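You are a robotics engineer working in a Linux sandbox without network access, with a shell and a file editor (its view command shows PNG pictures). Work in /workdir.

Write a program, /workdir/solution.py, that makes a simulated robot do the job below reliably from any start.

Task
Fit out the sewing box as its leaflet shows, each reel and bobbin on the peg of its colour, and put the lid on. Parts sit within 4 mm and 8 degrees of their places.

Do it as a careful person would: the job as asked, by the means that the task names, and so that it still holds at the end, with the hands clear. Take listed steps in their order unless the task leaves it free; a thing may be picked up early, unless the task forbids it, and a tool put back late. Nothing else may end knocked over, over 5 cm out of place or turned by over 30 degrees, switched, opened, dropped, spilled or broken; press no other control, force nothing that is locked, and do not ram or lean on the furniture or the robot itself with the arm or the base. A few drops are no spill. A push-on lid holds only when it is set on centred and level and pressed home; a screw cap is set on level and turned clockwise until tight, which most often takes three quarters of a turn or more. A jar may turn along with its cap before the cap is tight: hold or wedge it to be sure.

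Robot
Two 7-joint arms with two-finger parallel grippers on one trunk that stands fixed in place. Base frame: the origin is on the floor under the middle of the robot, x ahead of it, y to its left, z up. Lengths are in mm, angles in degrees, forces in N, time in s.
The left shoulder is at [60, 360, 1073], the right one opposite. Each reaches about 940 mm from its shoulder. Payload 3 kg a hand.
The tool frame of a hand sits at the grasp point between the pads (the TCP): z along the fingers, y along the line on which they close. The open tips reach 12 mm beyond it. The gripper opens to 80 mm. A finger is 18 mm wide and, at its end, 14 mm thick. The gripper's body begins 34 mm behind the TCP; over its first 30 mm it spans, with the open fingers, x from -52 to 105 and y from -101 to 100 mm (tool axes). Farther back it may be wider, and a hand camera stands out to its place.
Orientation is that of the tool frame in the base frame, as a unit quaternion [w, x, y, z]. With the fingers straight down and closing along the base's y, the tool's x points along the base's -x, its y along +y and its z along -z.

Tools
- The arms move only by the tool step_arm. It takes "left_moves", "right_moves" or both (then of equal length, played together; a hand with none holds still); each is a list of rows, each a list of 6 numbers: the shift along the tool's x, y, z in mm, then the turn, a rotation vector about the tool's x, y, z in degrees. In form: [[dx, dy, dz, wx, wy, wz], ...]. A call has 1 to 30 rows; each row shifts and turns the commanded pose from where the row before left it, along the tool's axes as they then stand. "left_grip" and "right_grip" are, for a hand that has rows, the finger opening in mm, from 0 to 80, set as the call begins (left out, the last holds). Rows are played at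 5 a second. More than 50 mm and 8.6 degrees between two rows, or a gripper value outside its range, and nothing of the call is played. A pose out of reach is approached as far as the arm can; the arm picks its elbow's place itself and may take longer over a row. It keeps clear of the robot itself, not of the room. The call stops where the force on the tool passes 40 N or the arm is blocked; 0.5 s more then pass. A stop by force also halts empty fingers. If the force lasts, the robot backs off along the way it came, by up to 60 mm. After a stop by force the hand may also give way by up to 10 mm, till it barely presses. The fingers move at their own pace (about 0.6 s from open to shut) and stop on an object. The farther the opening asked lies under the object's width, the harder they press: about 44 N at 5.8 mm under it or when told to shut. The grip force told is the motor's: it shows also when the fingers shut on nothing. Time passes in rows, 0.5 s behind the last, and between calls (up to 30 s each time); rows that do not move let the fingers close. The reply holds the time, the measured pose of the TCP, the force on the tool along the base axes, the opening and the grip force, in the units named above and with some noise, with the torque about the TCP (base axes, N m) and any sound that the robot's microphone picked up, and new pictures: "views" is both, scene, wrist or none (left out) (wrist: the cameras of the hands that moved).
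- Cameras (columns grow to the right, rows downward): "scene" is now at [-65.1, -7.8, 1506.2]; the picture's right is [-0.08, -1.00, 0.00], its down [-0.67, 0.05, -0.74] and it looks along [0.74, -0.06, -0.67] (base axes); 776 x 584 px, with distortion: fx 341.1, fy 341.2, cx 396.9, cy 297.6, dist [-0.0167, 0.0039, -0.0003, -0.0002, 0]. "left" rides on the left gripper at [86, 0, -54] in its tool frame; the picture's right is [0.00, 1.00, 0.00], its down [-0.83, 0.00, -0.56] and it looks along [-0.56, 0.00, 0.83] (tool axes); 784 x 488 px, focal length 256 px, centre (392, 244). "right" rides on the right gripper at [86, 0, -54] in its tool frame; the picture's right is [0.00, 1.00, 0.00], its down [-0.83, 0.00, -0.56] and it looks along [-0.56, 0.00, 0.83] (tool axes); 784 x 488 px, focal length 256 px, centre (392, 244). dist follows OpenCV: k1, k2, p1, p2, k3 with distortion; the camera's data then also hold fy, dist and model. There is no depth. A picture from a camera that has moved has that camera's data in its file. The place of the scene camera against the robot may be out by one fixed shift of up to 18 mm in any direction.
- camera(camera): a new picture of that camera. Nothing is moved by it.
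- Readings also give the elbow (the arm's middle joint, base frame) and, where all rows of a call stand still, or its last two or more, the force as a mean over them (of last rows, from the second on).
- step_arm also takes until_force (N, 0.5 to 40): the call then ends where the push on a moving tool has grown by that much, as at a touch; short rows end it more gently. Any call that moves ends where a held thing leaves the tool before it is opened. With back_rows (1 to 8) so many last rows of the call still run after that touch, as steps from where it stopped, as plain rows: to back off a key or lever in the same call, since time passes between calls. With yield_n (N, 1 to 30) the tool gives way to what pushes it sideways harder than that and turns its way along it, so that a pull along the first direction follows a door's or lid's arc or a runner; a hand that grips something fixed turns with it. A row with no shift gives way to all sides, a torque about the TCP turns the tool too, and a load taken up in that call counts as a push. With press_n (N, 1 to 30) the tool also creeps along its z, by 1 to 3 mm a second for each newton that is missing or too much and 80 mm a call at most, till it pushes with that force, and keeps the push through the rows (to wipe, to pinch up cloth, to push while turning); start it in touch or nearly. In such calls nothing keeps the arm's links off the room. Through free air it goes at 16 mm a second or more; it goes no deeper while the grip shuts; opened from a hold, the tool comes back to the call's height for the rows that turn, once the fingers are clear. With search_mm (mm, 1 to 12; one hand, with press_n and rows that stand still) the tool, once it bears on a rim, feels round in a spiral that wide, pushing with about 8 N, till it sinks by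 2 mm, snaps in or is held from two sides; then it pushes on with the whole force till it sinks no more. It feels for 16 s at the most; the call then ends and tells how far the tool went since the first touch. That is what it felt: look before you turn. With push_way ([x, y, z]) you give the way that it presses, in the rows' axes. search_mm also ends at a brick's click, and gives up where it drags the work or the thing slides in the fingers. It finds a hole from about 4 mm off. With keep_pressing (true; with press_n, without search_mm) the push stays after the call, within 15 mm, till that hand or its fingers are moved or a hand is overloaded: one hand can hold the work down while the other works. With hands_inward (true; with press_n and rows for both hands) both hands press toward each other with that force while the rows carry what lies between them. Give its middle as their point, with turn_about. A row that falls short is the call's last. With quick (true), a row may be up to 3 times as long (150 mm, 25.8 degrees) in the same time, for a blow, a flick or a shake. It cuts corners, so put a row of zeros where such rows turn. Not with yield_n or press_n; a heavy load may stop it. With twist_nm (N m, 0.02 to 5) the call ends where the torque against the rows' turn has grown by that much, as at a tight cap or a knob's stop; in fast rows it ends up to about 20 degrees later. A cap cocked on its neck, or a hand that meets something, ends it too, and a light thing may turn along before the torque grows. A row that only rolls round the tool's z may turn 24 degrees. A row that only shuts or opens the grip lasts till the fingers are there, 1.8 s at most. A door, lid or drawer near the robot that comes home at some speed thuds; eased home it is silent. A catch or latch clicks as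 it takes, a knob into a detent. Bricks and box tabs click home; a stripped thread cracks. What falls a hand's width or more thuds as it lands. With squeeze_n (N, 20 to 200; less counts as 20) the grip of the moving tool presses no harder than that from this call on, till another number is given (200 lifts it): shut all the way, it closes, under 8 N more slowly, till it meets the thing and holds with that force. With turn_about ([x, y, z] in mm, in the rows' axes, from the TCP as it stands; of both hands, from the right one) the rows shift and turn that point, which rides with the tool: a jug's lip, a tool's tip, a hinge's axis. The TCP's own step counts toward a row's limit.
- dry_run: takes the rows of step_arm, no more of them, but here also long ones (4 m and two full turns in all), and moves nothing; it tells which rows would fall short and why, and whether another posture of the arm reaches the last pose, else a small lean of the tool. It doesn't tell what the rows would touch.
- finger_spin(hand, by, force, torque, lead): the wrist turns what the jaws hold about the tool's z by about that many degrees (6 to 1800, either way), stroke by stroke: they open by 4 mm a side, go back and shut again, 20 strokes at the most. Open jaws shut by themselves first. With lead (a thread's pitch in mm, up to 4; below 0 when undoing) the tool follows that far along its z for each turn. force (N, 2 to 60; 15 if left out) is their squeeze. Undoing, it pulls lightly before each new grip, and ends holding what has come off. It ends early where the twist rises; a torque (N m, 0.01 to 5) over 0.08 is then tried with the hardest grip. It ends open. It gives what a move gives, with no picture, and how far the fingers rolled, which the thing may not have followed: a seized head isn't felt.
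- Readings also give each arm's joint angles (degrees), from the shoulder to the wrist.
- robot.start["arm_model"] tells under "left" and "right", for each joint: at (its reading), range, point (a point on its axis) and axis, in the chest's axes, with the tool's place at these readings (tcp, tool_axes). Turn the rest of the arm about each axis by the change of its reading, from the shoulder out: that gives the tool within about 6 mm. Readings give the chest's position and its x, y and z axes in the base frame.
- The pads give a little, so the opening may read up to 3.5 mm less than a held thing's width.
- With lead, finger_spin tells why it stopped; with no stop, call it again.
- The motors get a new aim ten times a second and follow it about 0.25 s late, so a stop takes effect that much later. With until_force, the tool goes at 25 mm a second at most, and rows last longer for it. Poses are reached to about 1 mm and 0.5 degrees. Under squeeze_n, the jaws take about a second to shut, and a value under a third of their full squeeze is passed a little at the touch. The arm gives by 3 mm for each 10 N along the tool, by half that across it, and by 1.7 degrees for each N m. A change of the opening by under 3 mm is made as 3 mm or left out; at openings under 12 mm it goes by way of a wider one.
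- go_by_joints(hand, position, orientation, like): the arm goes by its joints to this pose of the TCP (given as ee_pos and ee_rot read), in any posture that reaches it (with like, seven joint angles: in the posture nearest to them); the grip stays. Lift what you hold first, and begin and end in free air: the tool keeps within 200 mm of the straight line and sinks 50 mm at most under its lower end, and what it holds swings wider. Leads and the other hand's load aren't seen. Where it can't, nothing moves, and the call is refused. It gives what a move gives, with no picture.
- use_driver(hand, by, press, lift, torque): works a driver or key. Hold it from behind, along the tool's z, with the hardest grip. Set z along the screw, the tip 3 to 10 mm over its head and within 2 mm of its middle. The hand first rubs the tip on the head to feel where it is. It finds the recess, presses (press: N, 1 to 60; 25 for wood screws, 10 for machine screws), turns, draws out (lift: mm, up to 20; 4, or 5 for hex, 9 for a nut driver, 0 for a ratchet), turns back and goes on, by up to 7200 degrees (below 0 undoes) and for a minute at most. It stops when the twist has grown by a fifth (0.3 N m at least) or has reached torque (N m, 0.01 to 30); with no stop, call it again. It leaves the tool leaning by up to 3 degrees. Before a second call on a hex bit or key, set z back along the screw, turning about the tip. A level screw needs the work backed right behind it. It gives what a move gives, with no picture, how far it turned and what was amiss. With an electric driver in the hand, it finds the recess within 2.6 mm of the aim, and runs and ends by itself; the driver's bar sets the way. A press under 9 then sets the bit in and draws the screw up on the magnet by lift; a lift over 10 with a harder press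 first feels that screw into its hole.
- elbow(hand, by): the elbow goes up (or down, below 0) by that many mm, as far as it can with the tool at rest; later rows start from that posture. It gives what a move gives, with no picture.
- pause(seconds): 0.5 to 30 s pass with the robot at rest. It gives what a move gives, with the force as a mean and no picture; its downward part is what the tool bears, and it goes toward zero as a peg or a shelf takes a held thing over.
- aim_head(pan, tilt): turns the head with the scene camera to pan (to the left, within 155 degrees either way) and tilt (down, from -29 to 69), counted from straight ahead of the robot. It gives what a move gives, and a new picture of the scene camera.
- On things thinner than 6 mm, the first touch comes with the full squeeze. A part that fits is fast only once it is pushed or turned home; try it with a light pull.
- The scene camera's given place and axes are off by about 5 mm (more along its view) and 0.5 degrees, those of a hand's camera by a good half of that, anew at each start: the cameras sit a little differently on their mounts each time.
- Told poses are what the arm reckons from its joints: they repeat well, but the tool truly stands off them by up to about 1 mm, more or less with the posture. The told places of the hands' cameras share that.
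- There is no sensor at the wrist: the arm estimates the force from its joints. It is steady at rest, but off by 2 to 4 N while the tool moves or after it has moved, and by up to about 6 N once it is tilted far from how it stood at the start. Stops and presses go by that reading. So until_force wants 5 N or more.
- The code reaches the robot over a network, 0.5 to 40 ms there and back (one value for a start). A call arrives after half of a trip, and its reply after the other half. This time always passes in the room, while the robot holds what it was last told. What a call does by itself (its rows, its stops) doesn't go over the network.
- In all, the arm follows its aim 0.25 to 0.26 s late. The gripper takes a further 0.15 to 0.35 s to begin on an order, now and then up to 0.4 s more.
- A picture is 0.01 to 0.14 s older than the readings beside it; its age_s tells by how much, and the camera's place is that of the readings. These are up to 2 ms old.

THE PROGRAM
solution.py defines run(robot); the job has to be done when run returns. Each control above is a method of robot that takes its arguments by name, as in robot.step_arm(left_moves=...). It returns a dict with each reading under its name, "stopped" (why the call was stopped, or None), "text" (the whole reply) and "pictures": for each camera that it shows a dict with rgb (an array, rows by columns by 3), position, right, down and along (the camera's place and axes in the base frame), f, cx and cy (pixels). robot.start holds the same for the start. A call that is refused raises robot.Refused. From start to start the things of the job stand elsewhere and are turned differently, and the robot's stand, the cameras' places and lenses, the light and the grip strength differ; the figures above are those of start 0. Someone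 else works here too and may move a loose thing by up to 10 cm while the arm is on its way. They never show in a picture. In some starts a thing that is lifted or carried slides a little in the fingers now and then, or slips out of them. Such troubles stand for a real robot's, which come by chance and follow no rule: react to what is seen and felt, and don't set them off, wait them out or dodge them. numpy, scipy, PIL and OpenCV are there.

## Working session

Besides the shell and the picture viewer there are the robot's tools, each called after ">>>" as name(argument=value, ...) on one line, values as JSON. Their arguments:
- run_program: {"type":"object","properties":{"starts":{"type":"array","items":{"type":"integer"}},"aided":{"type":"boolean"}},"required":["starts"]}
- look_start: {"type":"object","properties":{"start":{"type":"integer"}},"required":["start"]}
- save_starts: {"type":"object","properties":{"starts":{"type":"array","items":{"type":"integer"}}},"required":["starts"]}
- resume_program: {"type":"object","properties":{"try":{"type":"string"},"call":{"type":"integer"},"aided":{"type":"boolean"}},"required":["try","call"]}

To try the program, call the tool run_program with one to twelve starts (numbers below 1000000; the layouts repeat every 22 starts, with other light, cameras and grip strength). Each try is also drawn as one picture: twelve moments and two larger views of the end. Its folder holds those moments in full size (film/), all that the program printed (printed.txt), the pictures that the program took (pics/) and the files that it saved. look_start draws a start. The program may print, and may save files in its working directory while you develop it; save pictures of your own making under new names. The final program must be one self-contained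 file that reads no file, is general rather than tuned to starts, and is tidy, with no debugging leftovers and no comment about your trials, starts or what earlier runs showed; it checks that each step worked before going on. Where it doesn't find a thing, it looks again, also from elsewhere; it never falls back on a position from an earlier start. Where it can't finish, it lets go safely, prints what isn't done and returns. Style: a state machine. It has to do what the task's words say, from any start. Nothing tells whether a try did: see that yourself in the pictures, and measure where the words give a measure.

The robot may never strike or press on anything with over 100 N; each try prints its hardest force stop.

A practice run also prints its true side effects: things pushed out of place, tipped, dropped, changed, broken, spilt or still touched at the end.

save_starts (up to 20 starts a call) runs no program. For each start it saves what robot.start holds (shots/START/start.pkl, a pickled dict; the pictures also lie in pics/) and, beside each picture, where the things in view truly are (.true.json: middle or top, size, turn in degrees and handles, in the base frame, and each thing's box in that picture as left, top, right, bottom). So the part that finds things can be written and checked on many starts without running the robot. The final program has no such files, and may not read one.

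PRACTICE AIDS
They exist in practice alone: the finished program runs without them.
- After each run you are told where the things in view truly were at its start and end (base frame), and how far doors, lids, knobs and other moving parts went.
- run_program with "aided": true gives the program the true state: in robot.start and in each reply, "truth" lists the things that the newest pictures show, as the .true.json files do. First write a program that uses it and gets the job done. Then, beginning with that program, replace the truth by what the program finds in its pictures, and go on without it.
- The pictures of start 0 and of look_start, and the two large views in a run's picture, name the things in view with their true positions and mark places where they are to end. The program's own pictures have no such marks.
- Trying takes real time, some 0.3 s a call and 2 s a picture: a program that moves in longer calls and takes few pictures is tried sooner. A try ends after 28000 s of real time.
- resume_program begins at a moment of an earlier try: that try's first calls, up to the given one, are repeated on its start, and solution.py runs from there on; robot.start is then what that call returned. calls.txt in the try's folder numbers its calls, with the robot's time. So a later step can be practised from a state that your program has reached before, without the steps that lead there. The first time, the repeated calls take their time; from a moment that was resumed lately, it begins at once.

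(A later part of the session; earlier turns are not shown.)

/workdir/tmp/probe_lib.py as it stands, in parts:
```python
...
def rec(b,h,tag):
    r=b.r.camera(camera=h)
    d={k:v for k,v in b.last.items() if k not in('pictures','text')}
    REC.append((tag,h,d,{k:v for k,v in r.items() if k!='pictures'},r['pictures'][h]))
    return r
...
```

View /workdir/tmp/a.png

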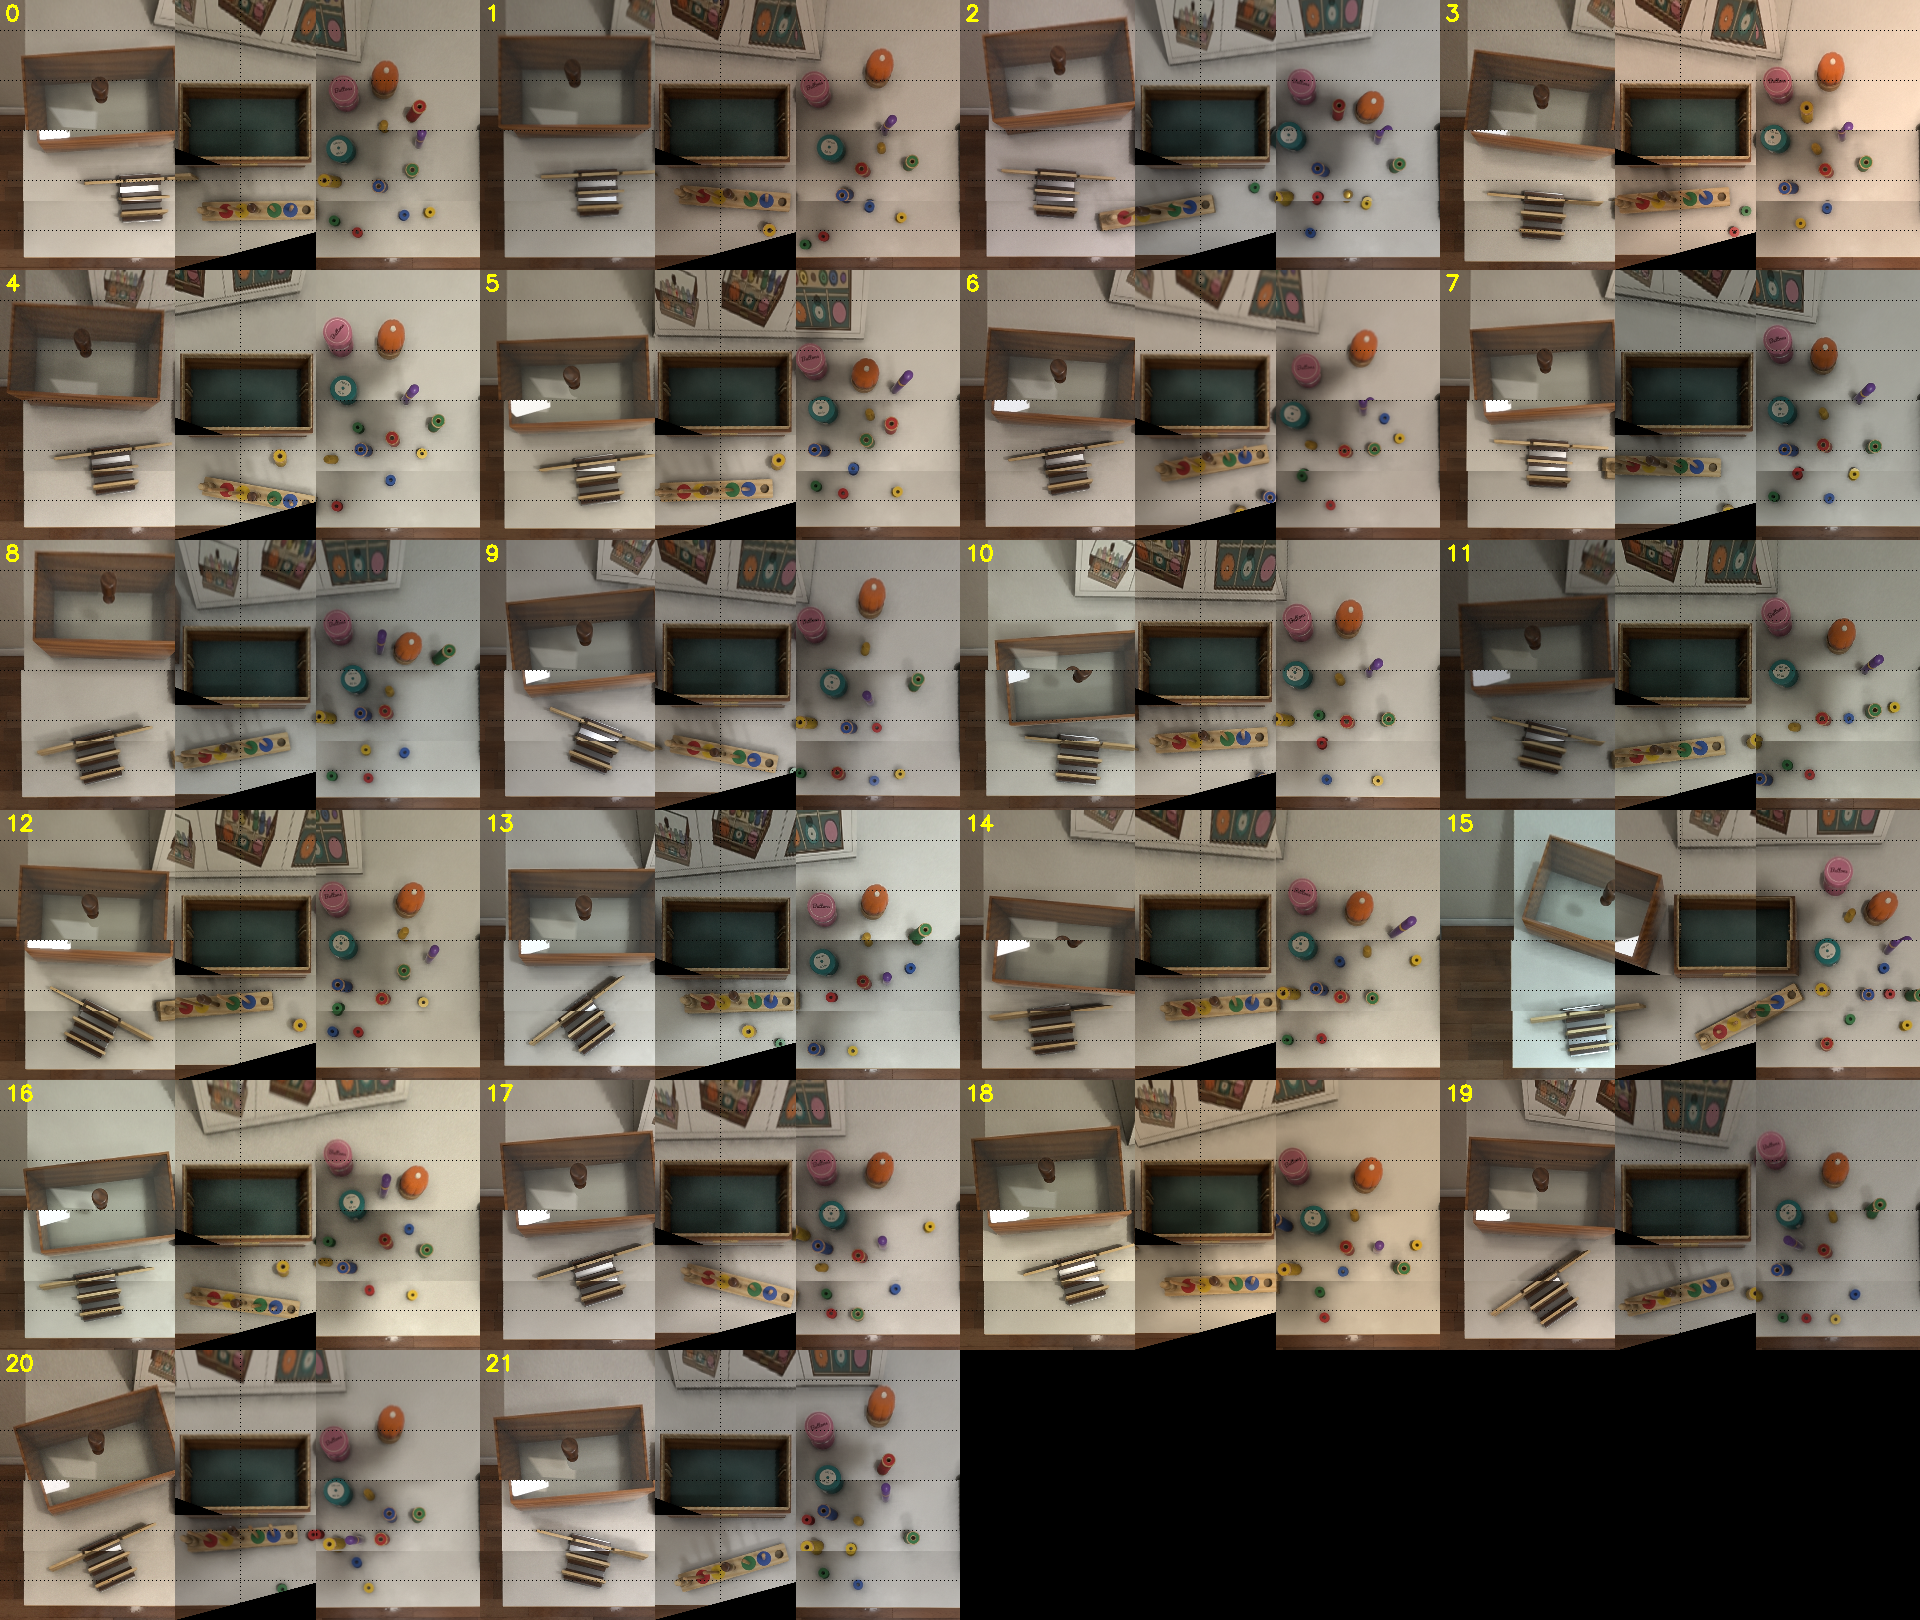

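```bash
cd /workdir; ls; ls tmp runs; tail -n 30 tmp/ba8.log tmp/ba9.log
```

```text
pics
runs
shots
solution.py
start0
tmp
runs:
002_start1
004_start0
005_start0
006_start0
007_start0
008_start0
008_start1
008_start10
008_start2
008_start3
008_start4
008_start5
008_start6
008_start7
008_start8
008_start9
009_start11
009_start12
009_start13
009_start14
009_start15
009_start16
009_start17
009_start18
009_start19
009_start20
009_start21

tmp:
a.png
b.png
ba.py
ba2.py
ba8.log
ba9.log
geo.py
leaf.py
leaflet.png
m.py
meas.py
ov.py
ov0.png
ov1.png
probe_lib.py
sheet.py
t.py
v.py
==> tmp/ba8.log <==
254 1119
median 0.16698955579446806
[[ 1.46 -0.16  1.83  0.1  -0.18  0.   -0.    0.   -0.   -0.  ]
 [-1.23  2.22 -0.91  0.06 -0.13 -0.08  0.    0.    0.   -0.  ]]
[0.11 0.13 0.12 0.01 0.02 0.02]
230 994
median 0.13191726117728894
[[ 1.84 -1.41 -3.53 -0.01 -0.26  0.07 -0.   -0.    0.   -0.  ]
 [-3.21 -2.16  1.54  0.06  0.29 -0.08  0.   -0.    0.    0.  ]]
[0.15 0.1  0.16 0.01 0.02 0.02]
342 1547
median 0.15417218617938744
[[ 0.1   1.47 -3.83  0.05  0.07  0.05 -0.    0.   -0.   -0.  ]
 [-0.39  1.38 -2.47  0.03 -0.12  0.09 -0.   -0.   -0.    0.  ]]
[0.12 0.17 0.14 0.01 0.01 0.02]
237 1010
median 0.1359190614157789
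[[-0.06  5.72  6.25 -0.1  -0.01 -0.16 -0.   -0.   -0.   -0.  ]
 [-0.14 -0.08 -0.9  -0.03 -0.04 -0.02  0.   -0.    0.   -0.  ]]
[0.11 0.07 0.1  0.02 0.01 0.02]
162 657
median 0.14516610327831864
[[-1.37 -3.64 -0.11 -0.33  0.03  0.15 -0.    0.   -0.    0.  ]
 [ 2.27 -0.77  1.23 -0.1   0.02 -0.02 -0.    0.    0.    0.  ]]
[0.21 0.12 0.11 0.02 0.01 0.01]
330 1493
median 0.13889509248491463
[[ 0.28  0.05  4.23 -0.16  0.05 -0.03  0.   -0.   -0.   -0.  ]
 [-1.69 -0.27  2.57  0.24 -0.03  0.03  0.    0.   -0.   -0.  ]]
[0.19 0.19 0.15 0.02 0.02 0.02]

==> tmp/ba9.log <==
301 1352
median 0.1323499951020719
[[ 0.27  0.4   2.76 -0.31  0.17 -0.09  0.   -0.    0.   -0.  ]
 [ 2.04  1.96 -2.65 -0.01 -0.1  -0.12 -0.   -0.   -0.    0.  ]]
[0.12 0.15 0.13 0.02 0.02 0.02]
198 837
median 0.1286895143266533
[[-1.11 -2.32 -2.02 -0.11 -0.16 -0.1  -0.    0.    0.    0.  ]
 [ 2.44  3.73 -2.42 -0.36 -0.16 -0.21 -0.    0.    0.   -0.  ]]
[0.19 0.13 0.11 0.02 0.01 0.01]
292 1248
median 0.1349043711551408
[[-1.33 -3.23 10.42 -0.    0.03  0.09  0.    0.   -0.   -0.  ]
 [-0.48  1.61  2.52  0.08  0.03  0.15  0.   -0.   -0.    0.  ]]
[0.17 0.2  0.1  0.02 0.01 0.02]
184 758
median 0.13870177280545265
[[-1.47  1.55 -0.58  0.04  0.14  0.02 -0.    0.    0.    0.  ]
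 [-0.08 -0.37 -1.58 -0.21 -0.12  0.01  0.   -0.   -0.   -0.  ]]
[0.16 0.13 0.09 0.02 0.02 0.02]
203 810
median 0.1616368889760118
[[-2.93  2.65 -0.8  -0.16  0.02  0.11  0.   -0.   -0.   -0.  ]
 [ 0.71 -0.57 -3.26 -0.2   0.08  0.31 -0.    0.   -0.    0.  ]]
[0.1  0.11 0.13 0.02 0.02 0.02]
253 1079
median 0.13640210609285236
[[-0.54 -1.15  6.67 -0.4  -0.16 -0.02  0.   -0.    0.   -0.  ]
 [-1.96 -2.26 -4.33  0.12 -0.02  0.    0.    0.   -0.   -0.  ]]
[0.11 0.13 0.11 0.02 0.02 0.02]
```

```bash
cd /workdir; cat tmp/probe_lib.py; cat solution.py | tail -60; cat tmp/sheet.py tmp/v.py tmp/meas.py
```

```text
import numpy as np, json, pickle, time
from scipy.spatial.transform import Rotation as Rot
DOWN=np.array([[-1.,0,0],[0,1,0],[0,0,-1]])
def Rz(a): return Rot.from_euler('z',a,degrees=True).as_matrix()
def Ry(a): return Rot.from_euler('y',a,degrees=True).as_matrix()
def q2R(q): return Rot.from_quat([q[1],q[2],q[3],q[0]]).as_matrix()
def tool(yaw=0,tilt=0): return Rz(yaw)@Ry(-tilt)@DOWN
class P:
    def __init__(s,robot):
        s.r=robot; s.last=robot.start
        s.cmd={h:(np.array(robot.start[h+'_ee_pos'],float),q2R(robot.start[h+'_ee_rot'])) for h in('left','right')}
    def rows(s,h,p,R,step=40,ang=7):
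        p0,R0=s.cmd[h]; p=np.array(p,float)
        rv=Rot.from_matrix(R0.T@R).as_rotvec(degrees=True)
        n=int(max(1,np.ceil(np.linalg.norm(p-p0)/step),np.ceil(np.linalg.norm(rv)/ang)))
        out=[];Rc=R0
        for i in range(n):
            out.append([*map(float,Rc.T@(p-p0)/n),*map(float,rv/n)])
            Rc=Rc@Rot.from_rotvec(rv/n,degrees=True).as_matrix()
        return out
    def go(s,h,p,R,grip=None,step=40,ang=7,**kw):
        rows=s.rows(h,p,R,step,ang)
        while rows:
            a={h+'_moves':rows[:30]}; rows=rows[30:]
            if grip is not None: a[h+'_grip']=grip
            s.last=s.r.step_arm(**a,**kw)
        s.cmd[h]=(np.array(p,float),R)
        m=np.array(s.last[h+'_ee_pos'])
        if s.last['stopped'] or 'out of reach' in s.last['text']: s.cmd[h]=(m,q2R(s.last[h+'_ee_rot']));print('RESYNC')
        print(h,'go',np.round(p,1),'err',np.round(m-p,1),'rot',np.round(Rot.from_matrix(q2R(s.last[h+'_ee_rot'])@R.T).as_rotvec(degrees=True),2),s.last['stopped'],s.last[h+'_joint angles'],s.last['t'])
        return s.last
    def cam_at(s,h,c,R,**kw):
        p=np.array(c,float)-R@np.array([86,0,-54.])
        s.go(h,p,R,**kw)
        return s.r.camera(camera=h)
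REC=[]
def rec(b,h,tag):
    r=b.r.camera(camera=h)
    d={k:v for k,v in b.last.items() if k not in('pictures','text')}
    REC.append((tag,h,d,{k:v for k,v in r.items() if k!='pictures'},r['pictures'][h]))
    return r
def view(b,h,c,yaw,tilt,tag,**kw):
    R=tool(yaw,tilt); p=np.array(c,float)-R@np.array([86,0,-54.])
    b.go(h,p,R,**kw); b.last=b.r.pause(seconds=0.5); rec(b,h,tag)
def dump(): pickle.dump(REC,open('rec.pkl','wb'))
        return out
    def go(s,h,p,R,grip=None,step=40,ang=7,**kw):
        rows=s.rows(h,p,R,step,ang)
        while rows:
            a={h+'_moves':rows[:30]}; rows=rows[30:]
            if grip is not None: a[h+'_grip']=grip
            s.last=s.r.step_arm(**a,**kw)
        s.cmd[h]=(np.array(p,float),R)
        m=np.array(s.last[h+'_ee_pos'])
        if s.last['stopped'] or 'out of reach' in s.last['text']: s.cmd[h]=(m,q2R(s.last[h+'_ee_rot']));print('RESYNC')
        pass
        return s.last
    def cam_at(s,h,c,R,**kw):
        p=np.array(c,float)-R@np.array([86,0,-54.])
        s.go(h,p,R,**kw)
        return s.r.camera(camera=h)
REC=[]
def rec(b,h,tag):
    r=b.r.camera(camera=h)
    d={k:v for k,v in b.last.items() if k not in('pictures','text')}
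    REC.append((tag,h,d,{k:v for k,v in r.items() if k!='pictures'},r['pictures'][h]))
    return r
def view(b,h,c,yaw,tilt,tag,**kw):
    R=tool(yaw,tilt); p=np.array(c,float)-R@np.array([86,0,-54.])
    b.go(h,p,R,**kw); b.last=b.r.pause(seconds=0.5); rec(b,h,tag)
def dump(): pickle.dump(REC,open('rec.pkl','wb'))
def both(b,c,yaw,tilt,tag,grip=80):
    rows={}
    for h,s in(('left',1),('right',-1)):
        R=tool(yaw*s,tilt);p=np.array([c[0],c[1]*s,c[2]],float)-R@np.array([86,0,-54.])
        rows[h]=(p,R)
    n=max(len(b.rows(h,*rows[h])) for h in rows)
    a={}
    for h,(p,R) in rows.items():
        p0,R0=b.cmd[h];rv=Rot.from_matrix(R0.T@R).as_rotvec(degrees=True);out=[];Rc=R0
        for i in range(n):
            out.append([*map(float,Rc.T@(p-p0)/n),*map(float,rv/n)]);Rc=Rc@Rot.from_rotvec(rv/n,degrees=True).as_matrix()
        a[h+'_moves']=out+[[0]*6]*3;a[h+'_grip']=grip;b.cmd[h]=(p,R)
    r=b.r.step_arm(**a,views='wrist')
    if r['stopped'] or 'out of reach' in r['text']: print(r['text'])
    for h in rows: REC.append((tag,h,{k:v for k,v in r.items() if k not in('pictures','text')},None,r['pictures'][h]))
def one(b,h,c,yaw,tilt,tag):
    R=tool(yaw,tilt); p=np.array(c,float)-R@np.array([86,0,-54.])
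    b.go(h,p,R);r=b.r.step_arm(**{h+'_moves':[[0]*6]*2},views='wrist')
    REC.append((tag,h,{k:v for k,v in r.items() if k not in('pictures','text')},None,r['pictures'][h]))
def run(robot):
    b=P(robot)
    both(b,(560,280,1020),0,0,'s0')
    both(b,(680,330,980),0,0,'s1')
    both(b,(640,400,980),-45,0,'s2')
    both(b,(720,260,960),0,25,'s3')
    both(b,(450,420,1060),0,0,'fing40',40)
    for h,s in(('left',1),('right',-1)):
        b.go(h,*b.cmd[h],grip=80)
        one(b,h,(620,90*s,980),-15*s,0,'s4')
        one(b,h,(720,60*s,940),-15*s,20,'s5')
        one(b,h,(740,140*s,930),-70*s,15,'s6')
        one(b,h,(680,0*s,950),20*s,20,'s7')
        b.go(h,[500,420*s,1020],tool())
    dump()
import pickle,numpy as np,cv2,sys
# sheet.py rec out scale cols idx[@crop]...
REC=pickle.load(open(sys.argv[1],'rb'));out=sys.argv[2];sc=float(sys.argv[3]);cols=int(sys.argv[4])
ims=[]
for a in sys.argv[5:]:
    crop=None
    if '@' in a: a,c=a.split('@');crop=[int(x) for x in c.split(',')]
    im=REC[int(a)][4]['rgb'][::-1,::-1,::-1]
    im=(255*np.clip(im/255.*1.25,0,1)**0.8).astype('u1')
    if crop: im=im[crop[1]:crop[3],crop[0]:crop[2]]
    im=cv2.resize(im,None,fx=sc,fy=sc,interpolation=cv2.INTER_CUBIC)
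    cv2.putText(im,a,(5,20),0,0.7,(0,255,255),2);ims.append(im)
H=max(i.shape[0] for i in ims); W=max(i.shape[1] for i in ims)
ims=[cv2.copyMakeBorder(i,0,H-i.shape[0],0,W-i.shape[1],0) for i in ims]
while len(ims)%cols: ims.append(ims[0]*0)
cv2.imwrite(out,np.vstack([np.hstack(ims[i:i+cols]) for i in range(0,len(ims),cols)]))
import sys,cv2,numpy as np
# usage: v.py out scale cols files...
out=sys.argv[1]; sc=float(sys.argv[2]); cols=int(sys.argv[3])
ims=[]
for f in sys.argv[4:]:
    crop=None
    if '@' in f: f,c=f.split('@'); crop=[int(x) for x in c.split(',')]
    im=cv2.imread(f)
    if 'scene' not in f and 'film' not in f and 'tmp/' not in f: im=im[::-1,::-1]
    if crop: im=im[crop[1]:crop[3],crop[0]:crop[2]]
    im=cv2.resize(im,None,fx=sc,fy=sc,interpolation=cv2.INTER_CUBIC)
    cv2.putText(im,f.split('/')[-1],(5,15),0,0.5,(0,255,255),1)
    ims.append(im)
H=max(i.shape[0] for i in ims); W=max(i.shape[1] for i in ims)
ims=[cv2.copyMakeBorder(i,0,H-i.shape[0],0,W-i.shape[1],0) for i in ims]
while len(ims)%cols: ims.append(ims[0]*0)
cv2.imwrite(out,np.vstack([np.hstack(ims[i:i+cols]) for i in range(0,len(ims),cols)]))
import pickle,numpy as np,cv2
np.set_printoptions(precision=2,suppress=True,linewidth=200)
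path='runs/005_start0/rec.pkl'
REC=pickle.load(open(path,'rb'));R,C,m,v,Y=pickle.load(open(path+'.ba','rb'))
def ray(k,u,v):
    d=R[k]@np.array([(783-u-391.5)/255.9,(487-v-243.5)/255.9,1]);return C[k],d/np.linalg.norm(d)
def tri(*a):
    rs=[ray(*x) for x in a]
    A=sum(np.eye(3)-np.outer(d,d) for o,d in rs);b=sum((np.eye(3)-np.outer(d,d))@o for o,d in rs)
    x=np.linalg.solve(A,b);return x,round(max(np.linalg.norm(np.cross(x-o,d)) for o,d in rs),2)
def onz(k,u,v,z):
    o,d=ray(k,u,v);return o+d*(z-o[2])/d[2]
def proj(k,P):
    d=(P-C[k])@R[k];return d[...,:2]/d[...,2:]*255.9+[391.5,243.5]
def rect(k,o,a,b,ra,rb,S=6,grid=10):
    A,B=np.meshgrid(np.arange(ra[0]*S,ra[1]*S)/S,np.arange(rb[1]*S,rb[0]*S,-1)/S)
    uv=proj(k,np.array(o)+A[...,None]*np.array(a)+B[...,None]*np.array(b)).astype('f4')
    im=cv2.remap(REC[k][4]['rgb'],uv[...,0],uv[...,1],cv2.INTER_CUBIC)[...,::-1]
    im=np.ascontiguousarray((255*np.clip(im/np.percentile(im,99.5),0,1)**0.8).astype('u1'))
    ov=im.copy()
    for x in range(int(np.ceil(ra[0]/grid))*grid,ra[1],grid):
        X=int((x-ra[0])*S);cv2.line(ov,(X,0),(X,9999),(255,255,0),1);cv2.putText(im,str(x),(X+1,10),0,0.35,(0,0,255),1);cv2.putText(ov,str(x),(X+1,10),0,0.35,(0,0,255),1)
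    for y in range(int(np.ceil(rb[0]/grid))*grid,rb[1],grid):
        Yy=int((rb[1]-y)*S);cv2.line(ov,(0,Yy),(9999,Yy),(255,255,0),1);cv2.putText(im,str(y),(0,Yy-2),0,0.35,(0,0,255),1);cv2.putText(ov,str(y),(0,Yy-2),0,0.35,(0,0,255),1)
    return cv2.addWeighted(im,0.65,ov,0.35,0)
def stack(rows,out):
    rr=[]
    for r in rows:
        H=max(i.shape[0] for i in r);rr.append(np.hstack([cv2.copyMakeBorder(i,0,H-i.shape[0],0,4,0) for i in r]))
    W=max(i.shape[1] for i in rr);cv2.imwrite(out,np.vstack([cv2.copyMakeBorder(i,0,4,0,W-i.shape[1],0) for i in rr]))
def frame(yaw):
    a=np.radians(yaw);return np.array([np.cos(a),np.sin(a),0]),np.array([-np.sin(a),np.cos(a),0]),np.array([0,0,1.])
```

View /workdir/tmp/leaflet.png

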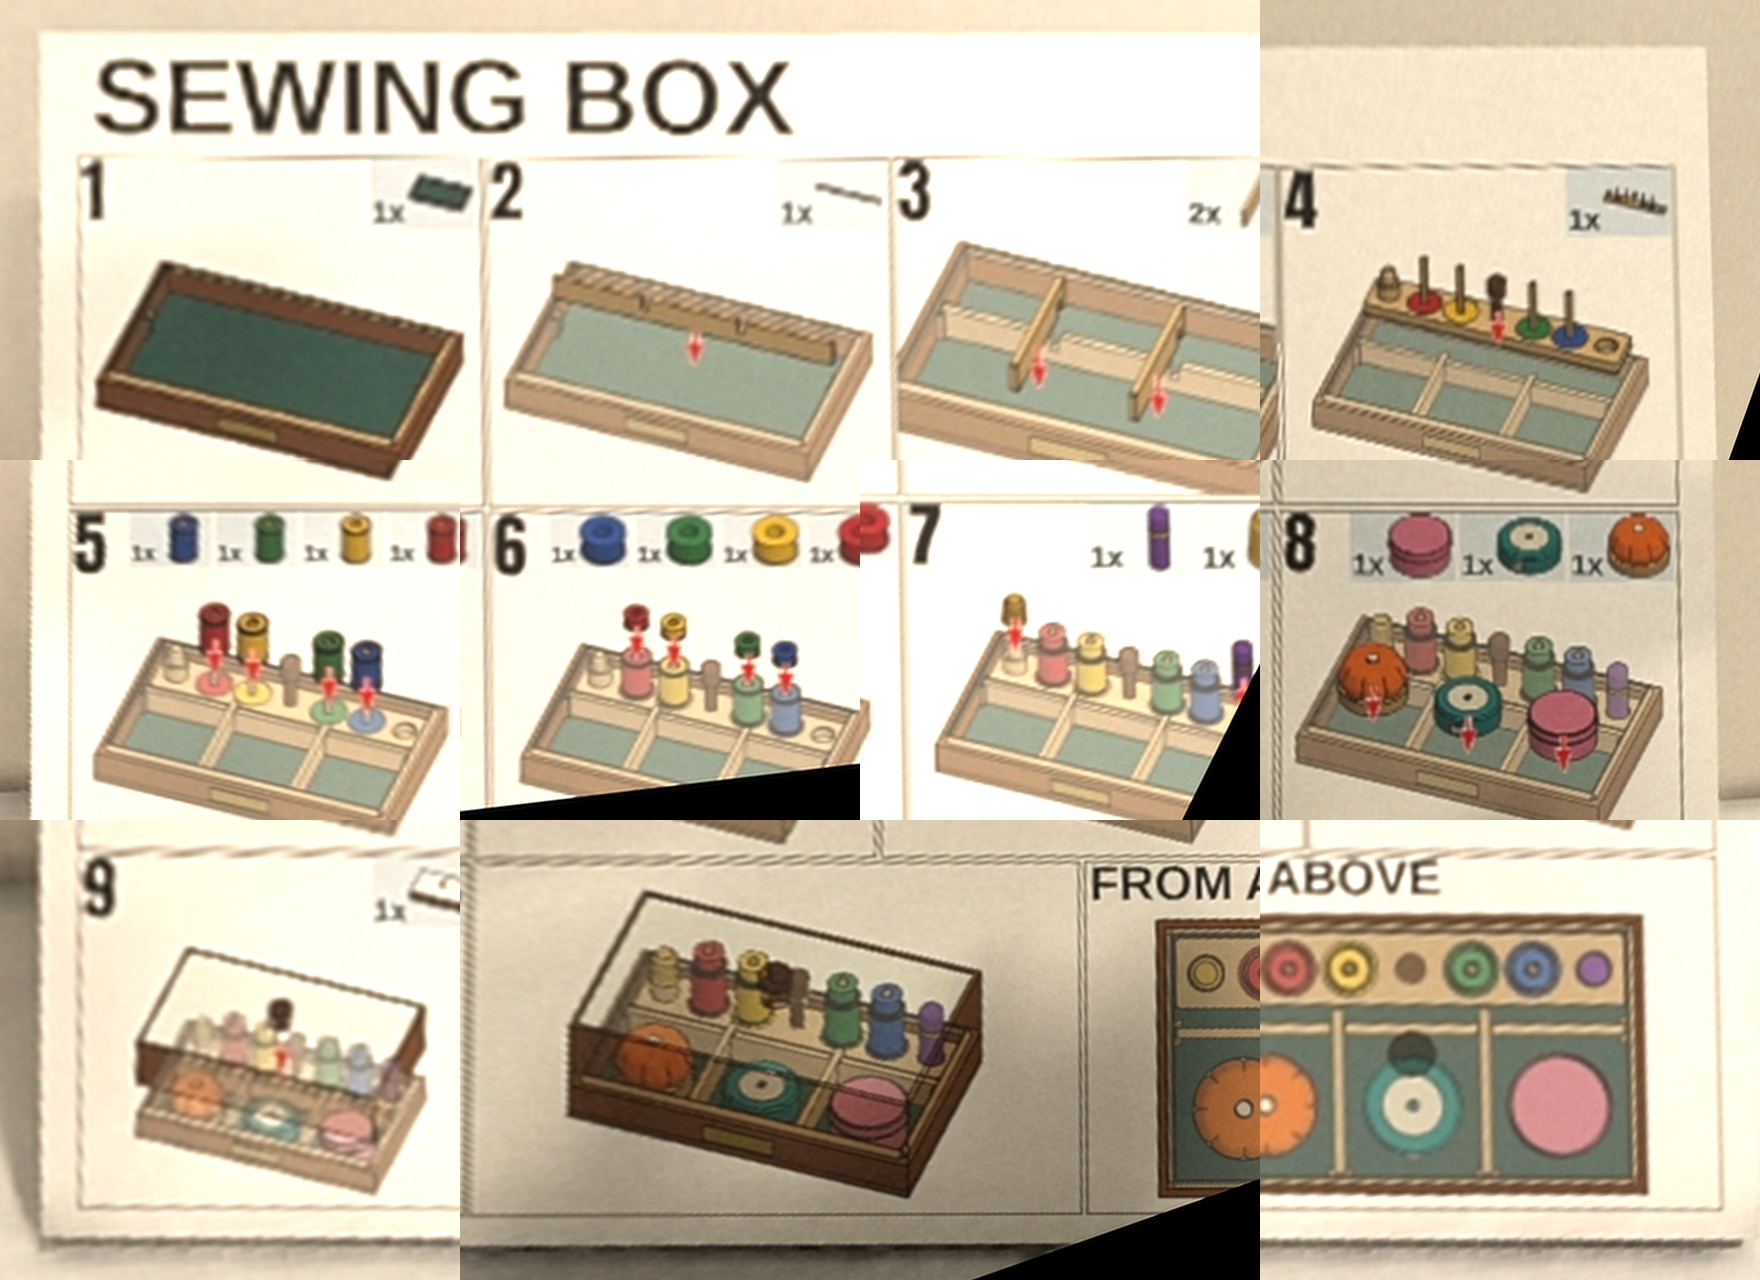

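View /workdir/start0/pics/000_scene.png

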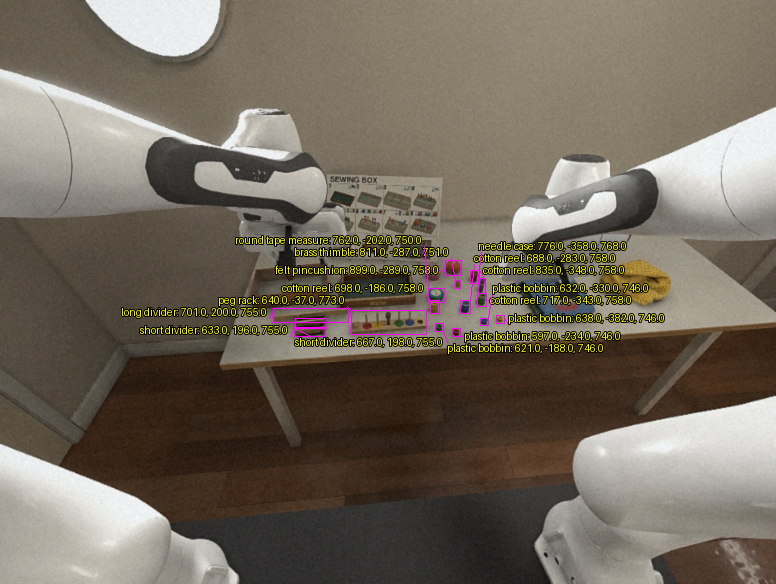

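```bash
cd /workdir; python -c "
import pickle
R=pickle.load(open('runs/008_start0/rec.pkl','rb'))
for i,r in enumerate(R): print(i,r[0],r[1])
print(R[0][2].keys()); print(R[0][4].keys())
for t in R[0][2]['truth']: print(t)
"; python tmp/sheet.py runs/008_start0/rec.pkl tmp/a.png 1 2 2 3 11 15; pgrep -af ba2
```

```text
0 s0 left
1 s0 right
2 s1 left
3 s1 right
4 s2 left
5 s2 right
6 s3 left
7 s3 right
8 fing40 left
9 fing40 right
10 s4 left
11 s5 left
12 s6 left
13 s7 left
14 s4 right
15 s5 right
16 s6 right
17 s7 right
dict_keys(['stopped', 't', 'left_ee_pos', 'left_ee_rot', 'left_contact_force', 'left_mean force', 'left_torque', 'left_opening', 'left_gripper_force', 'left_joint angles', 'left_elbow', 'right_ee_pos', 'right_ee_rot', 'right_contact_force', 'right_mean force', 'right_torque', 'right_opening', 'right_gripper_force', 'right_joint angles', 'right_elbow', "left joints allow a turn about the tool's z of", "right joints allow a turn about the tool's z of", 'chest position', 'chest axes', 'head pan, tilt', 'truth'])
dict_keys(['position', 'right', 'down', 'along', 'f', 'cx', 'cy', 'age_s', 'rgb'])
{'name': 'long divider', 'centre': [701.0, 200.0, 755.0], 'size': [225.0, 5.0, 22.0], 'yaw': -87.0, 'tilt': 0, 'foot_top_z': [744.0, 766.0]}
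{'name': 'short divider', 'centre': [633.0, 196.0, 755.0], 'size': [88.0, 5.0, 22.0], 'yaw': -87.0, 'tilt': 0, 'foot_top_z': [744.0, 766.0]}
{'name': 'short divider', 'centre': [667.0, 198.0, 755.0], 'size': [88.0, 5.0, 22.0], 'yaw': -87.0, 'tilt': 0, 'foot_top_z': [744.0, 766.0]}
{'name': 'peg rack', 'centre': [640.0, -37.0, 773.0], 'size': [224.0, 38.0, 66.0], 'yaw': -89.0, 'tilt': 0, 'foot_top_z': [740.0, 806.0]}
{'name': 'cotton reel', 'centre': [835.0, -348.0, 758.0], 'size': [25.0, 24.0, 36.0], 'yaw': 84.0, 'tilt': 0, 'foot_top_z': [740.0, 776.0]}
{'name': 'plastic bobbin', 'centre': [597.0, -234.0, 746.0], 'size': [20.0, 19.0, 12.0], 'yaw': 128.0, 'tilt': 0, 'foot_top_z': [740.0, 752.0]}
{'name': 'cotton reel', 'centre': [698.0, -186.0, 758.0], 'size': [25.0, 24.0, 36.0], 'yaw': 100.0, 'tilt': 0, 'foot_top_z': [740.0, 776.0]}
{'name': 'plastic bobbin', 'centre': [638.0, -382.0, 746.0], 'size': [20.0, 19.0, 12.0], 'yaw': 62.0, 'tilt': 0, 'foot_top_z': [740.0, 752.0]}
{'name': 'cotton reel', 'centre': [717.0, -343.0, 758.0], 'size': [25.0, 24.0, 36.0], 'yaw': 64.0, 'tilt': 0, 'foot_top_z': [740.0, 776.0]}
{'name': 'plastic bobbin', 'centre': [621.0, -188.0, 746.0], 'size': [20.0, 19.0, 12.0], 'yaw': 79.0, 'tilt': 0, 'foot_top_z': [740.0, 752.0]}
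{'name': 'cotton reel', 'centre': [688.0, -283.0, 758.0], 'size': [25.0, 24.0, 36.0], 'yaw': 83.0, 'tilt': 0, 'foot_top_z': [740.0, 776.0]}
{'name': 'plastic bobbin', 'centre': [632.0, -330.0, 746.0], 'size': [20.0, 19.0, 12.0], 'yaw': 64.0, 'tilt': 0, 'foot_top_z': [740.0, 752.0]}
{'name': 'brass thimble', 'centre': [811.0, -287.0, 751.0], 'size': [19.0, 18.0, 22.0], 'yaw': 53.0, 'tilt': 0, 'foot_top_z': [740.0, 762.0]}
{'name': 'needle case', 'centre': [776.0, -358.0, 768.0], 'size': [16.0, 16.0, 56.0], 'yaw': 65.0, 'tilt': 0, 'foot_top_z': [740.0, 796.0]}
{'name': 'felt pincushion', 'centre': [899.0, -289.0, 758.0], 'size': [54.0, 54.0, 36.0], 'yaw': -93.0, 'tilt': 0, 'foot_top_z': [740.0, 776.0]}
{'name': 'round tape measure', 'centre': [762.0, -202.0, 750.0], 'size': [52.0, 52.0, 20.0], 'yaw': -78.0, 'tilt': 0, 'foot_top_z': [740.0, 760.0]}
```

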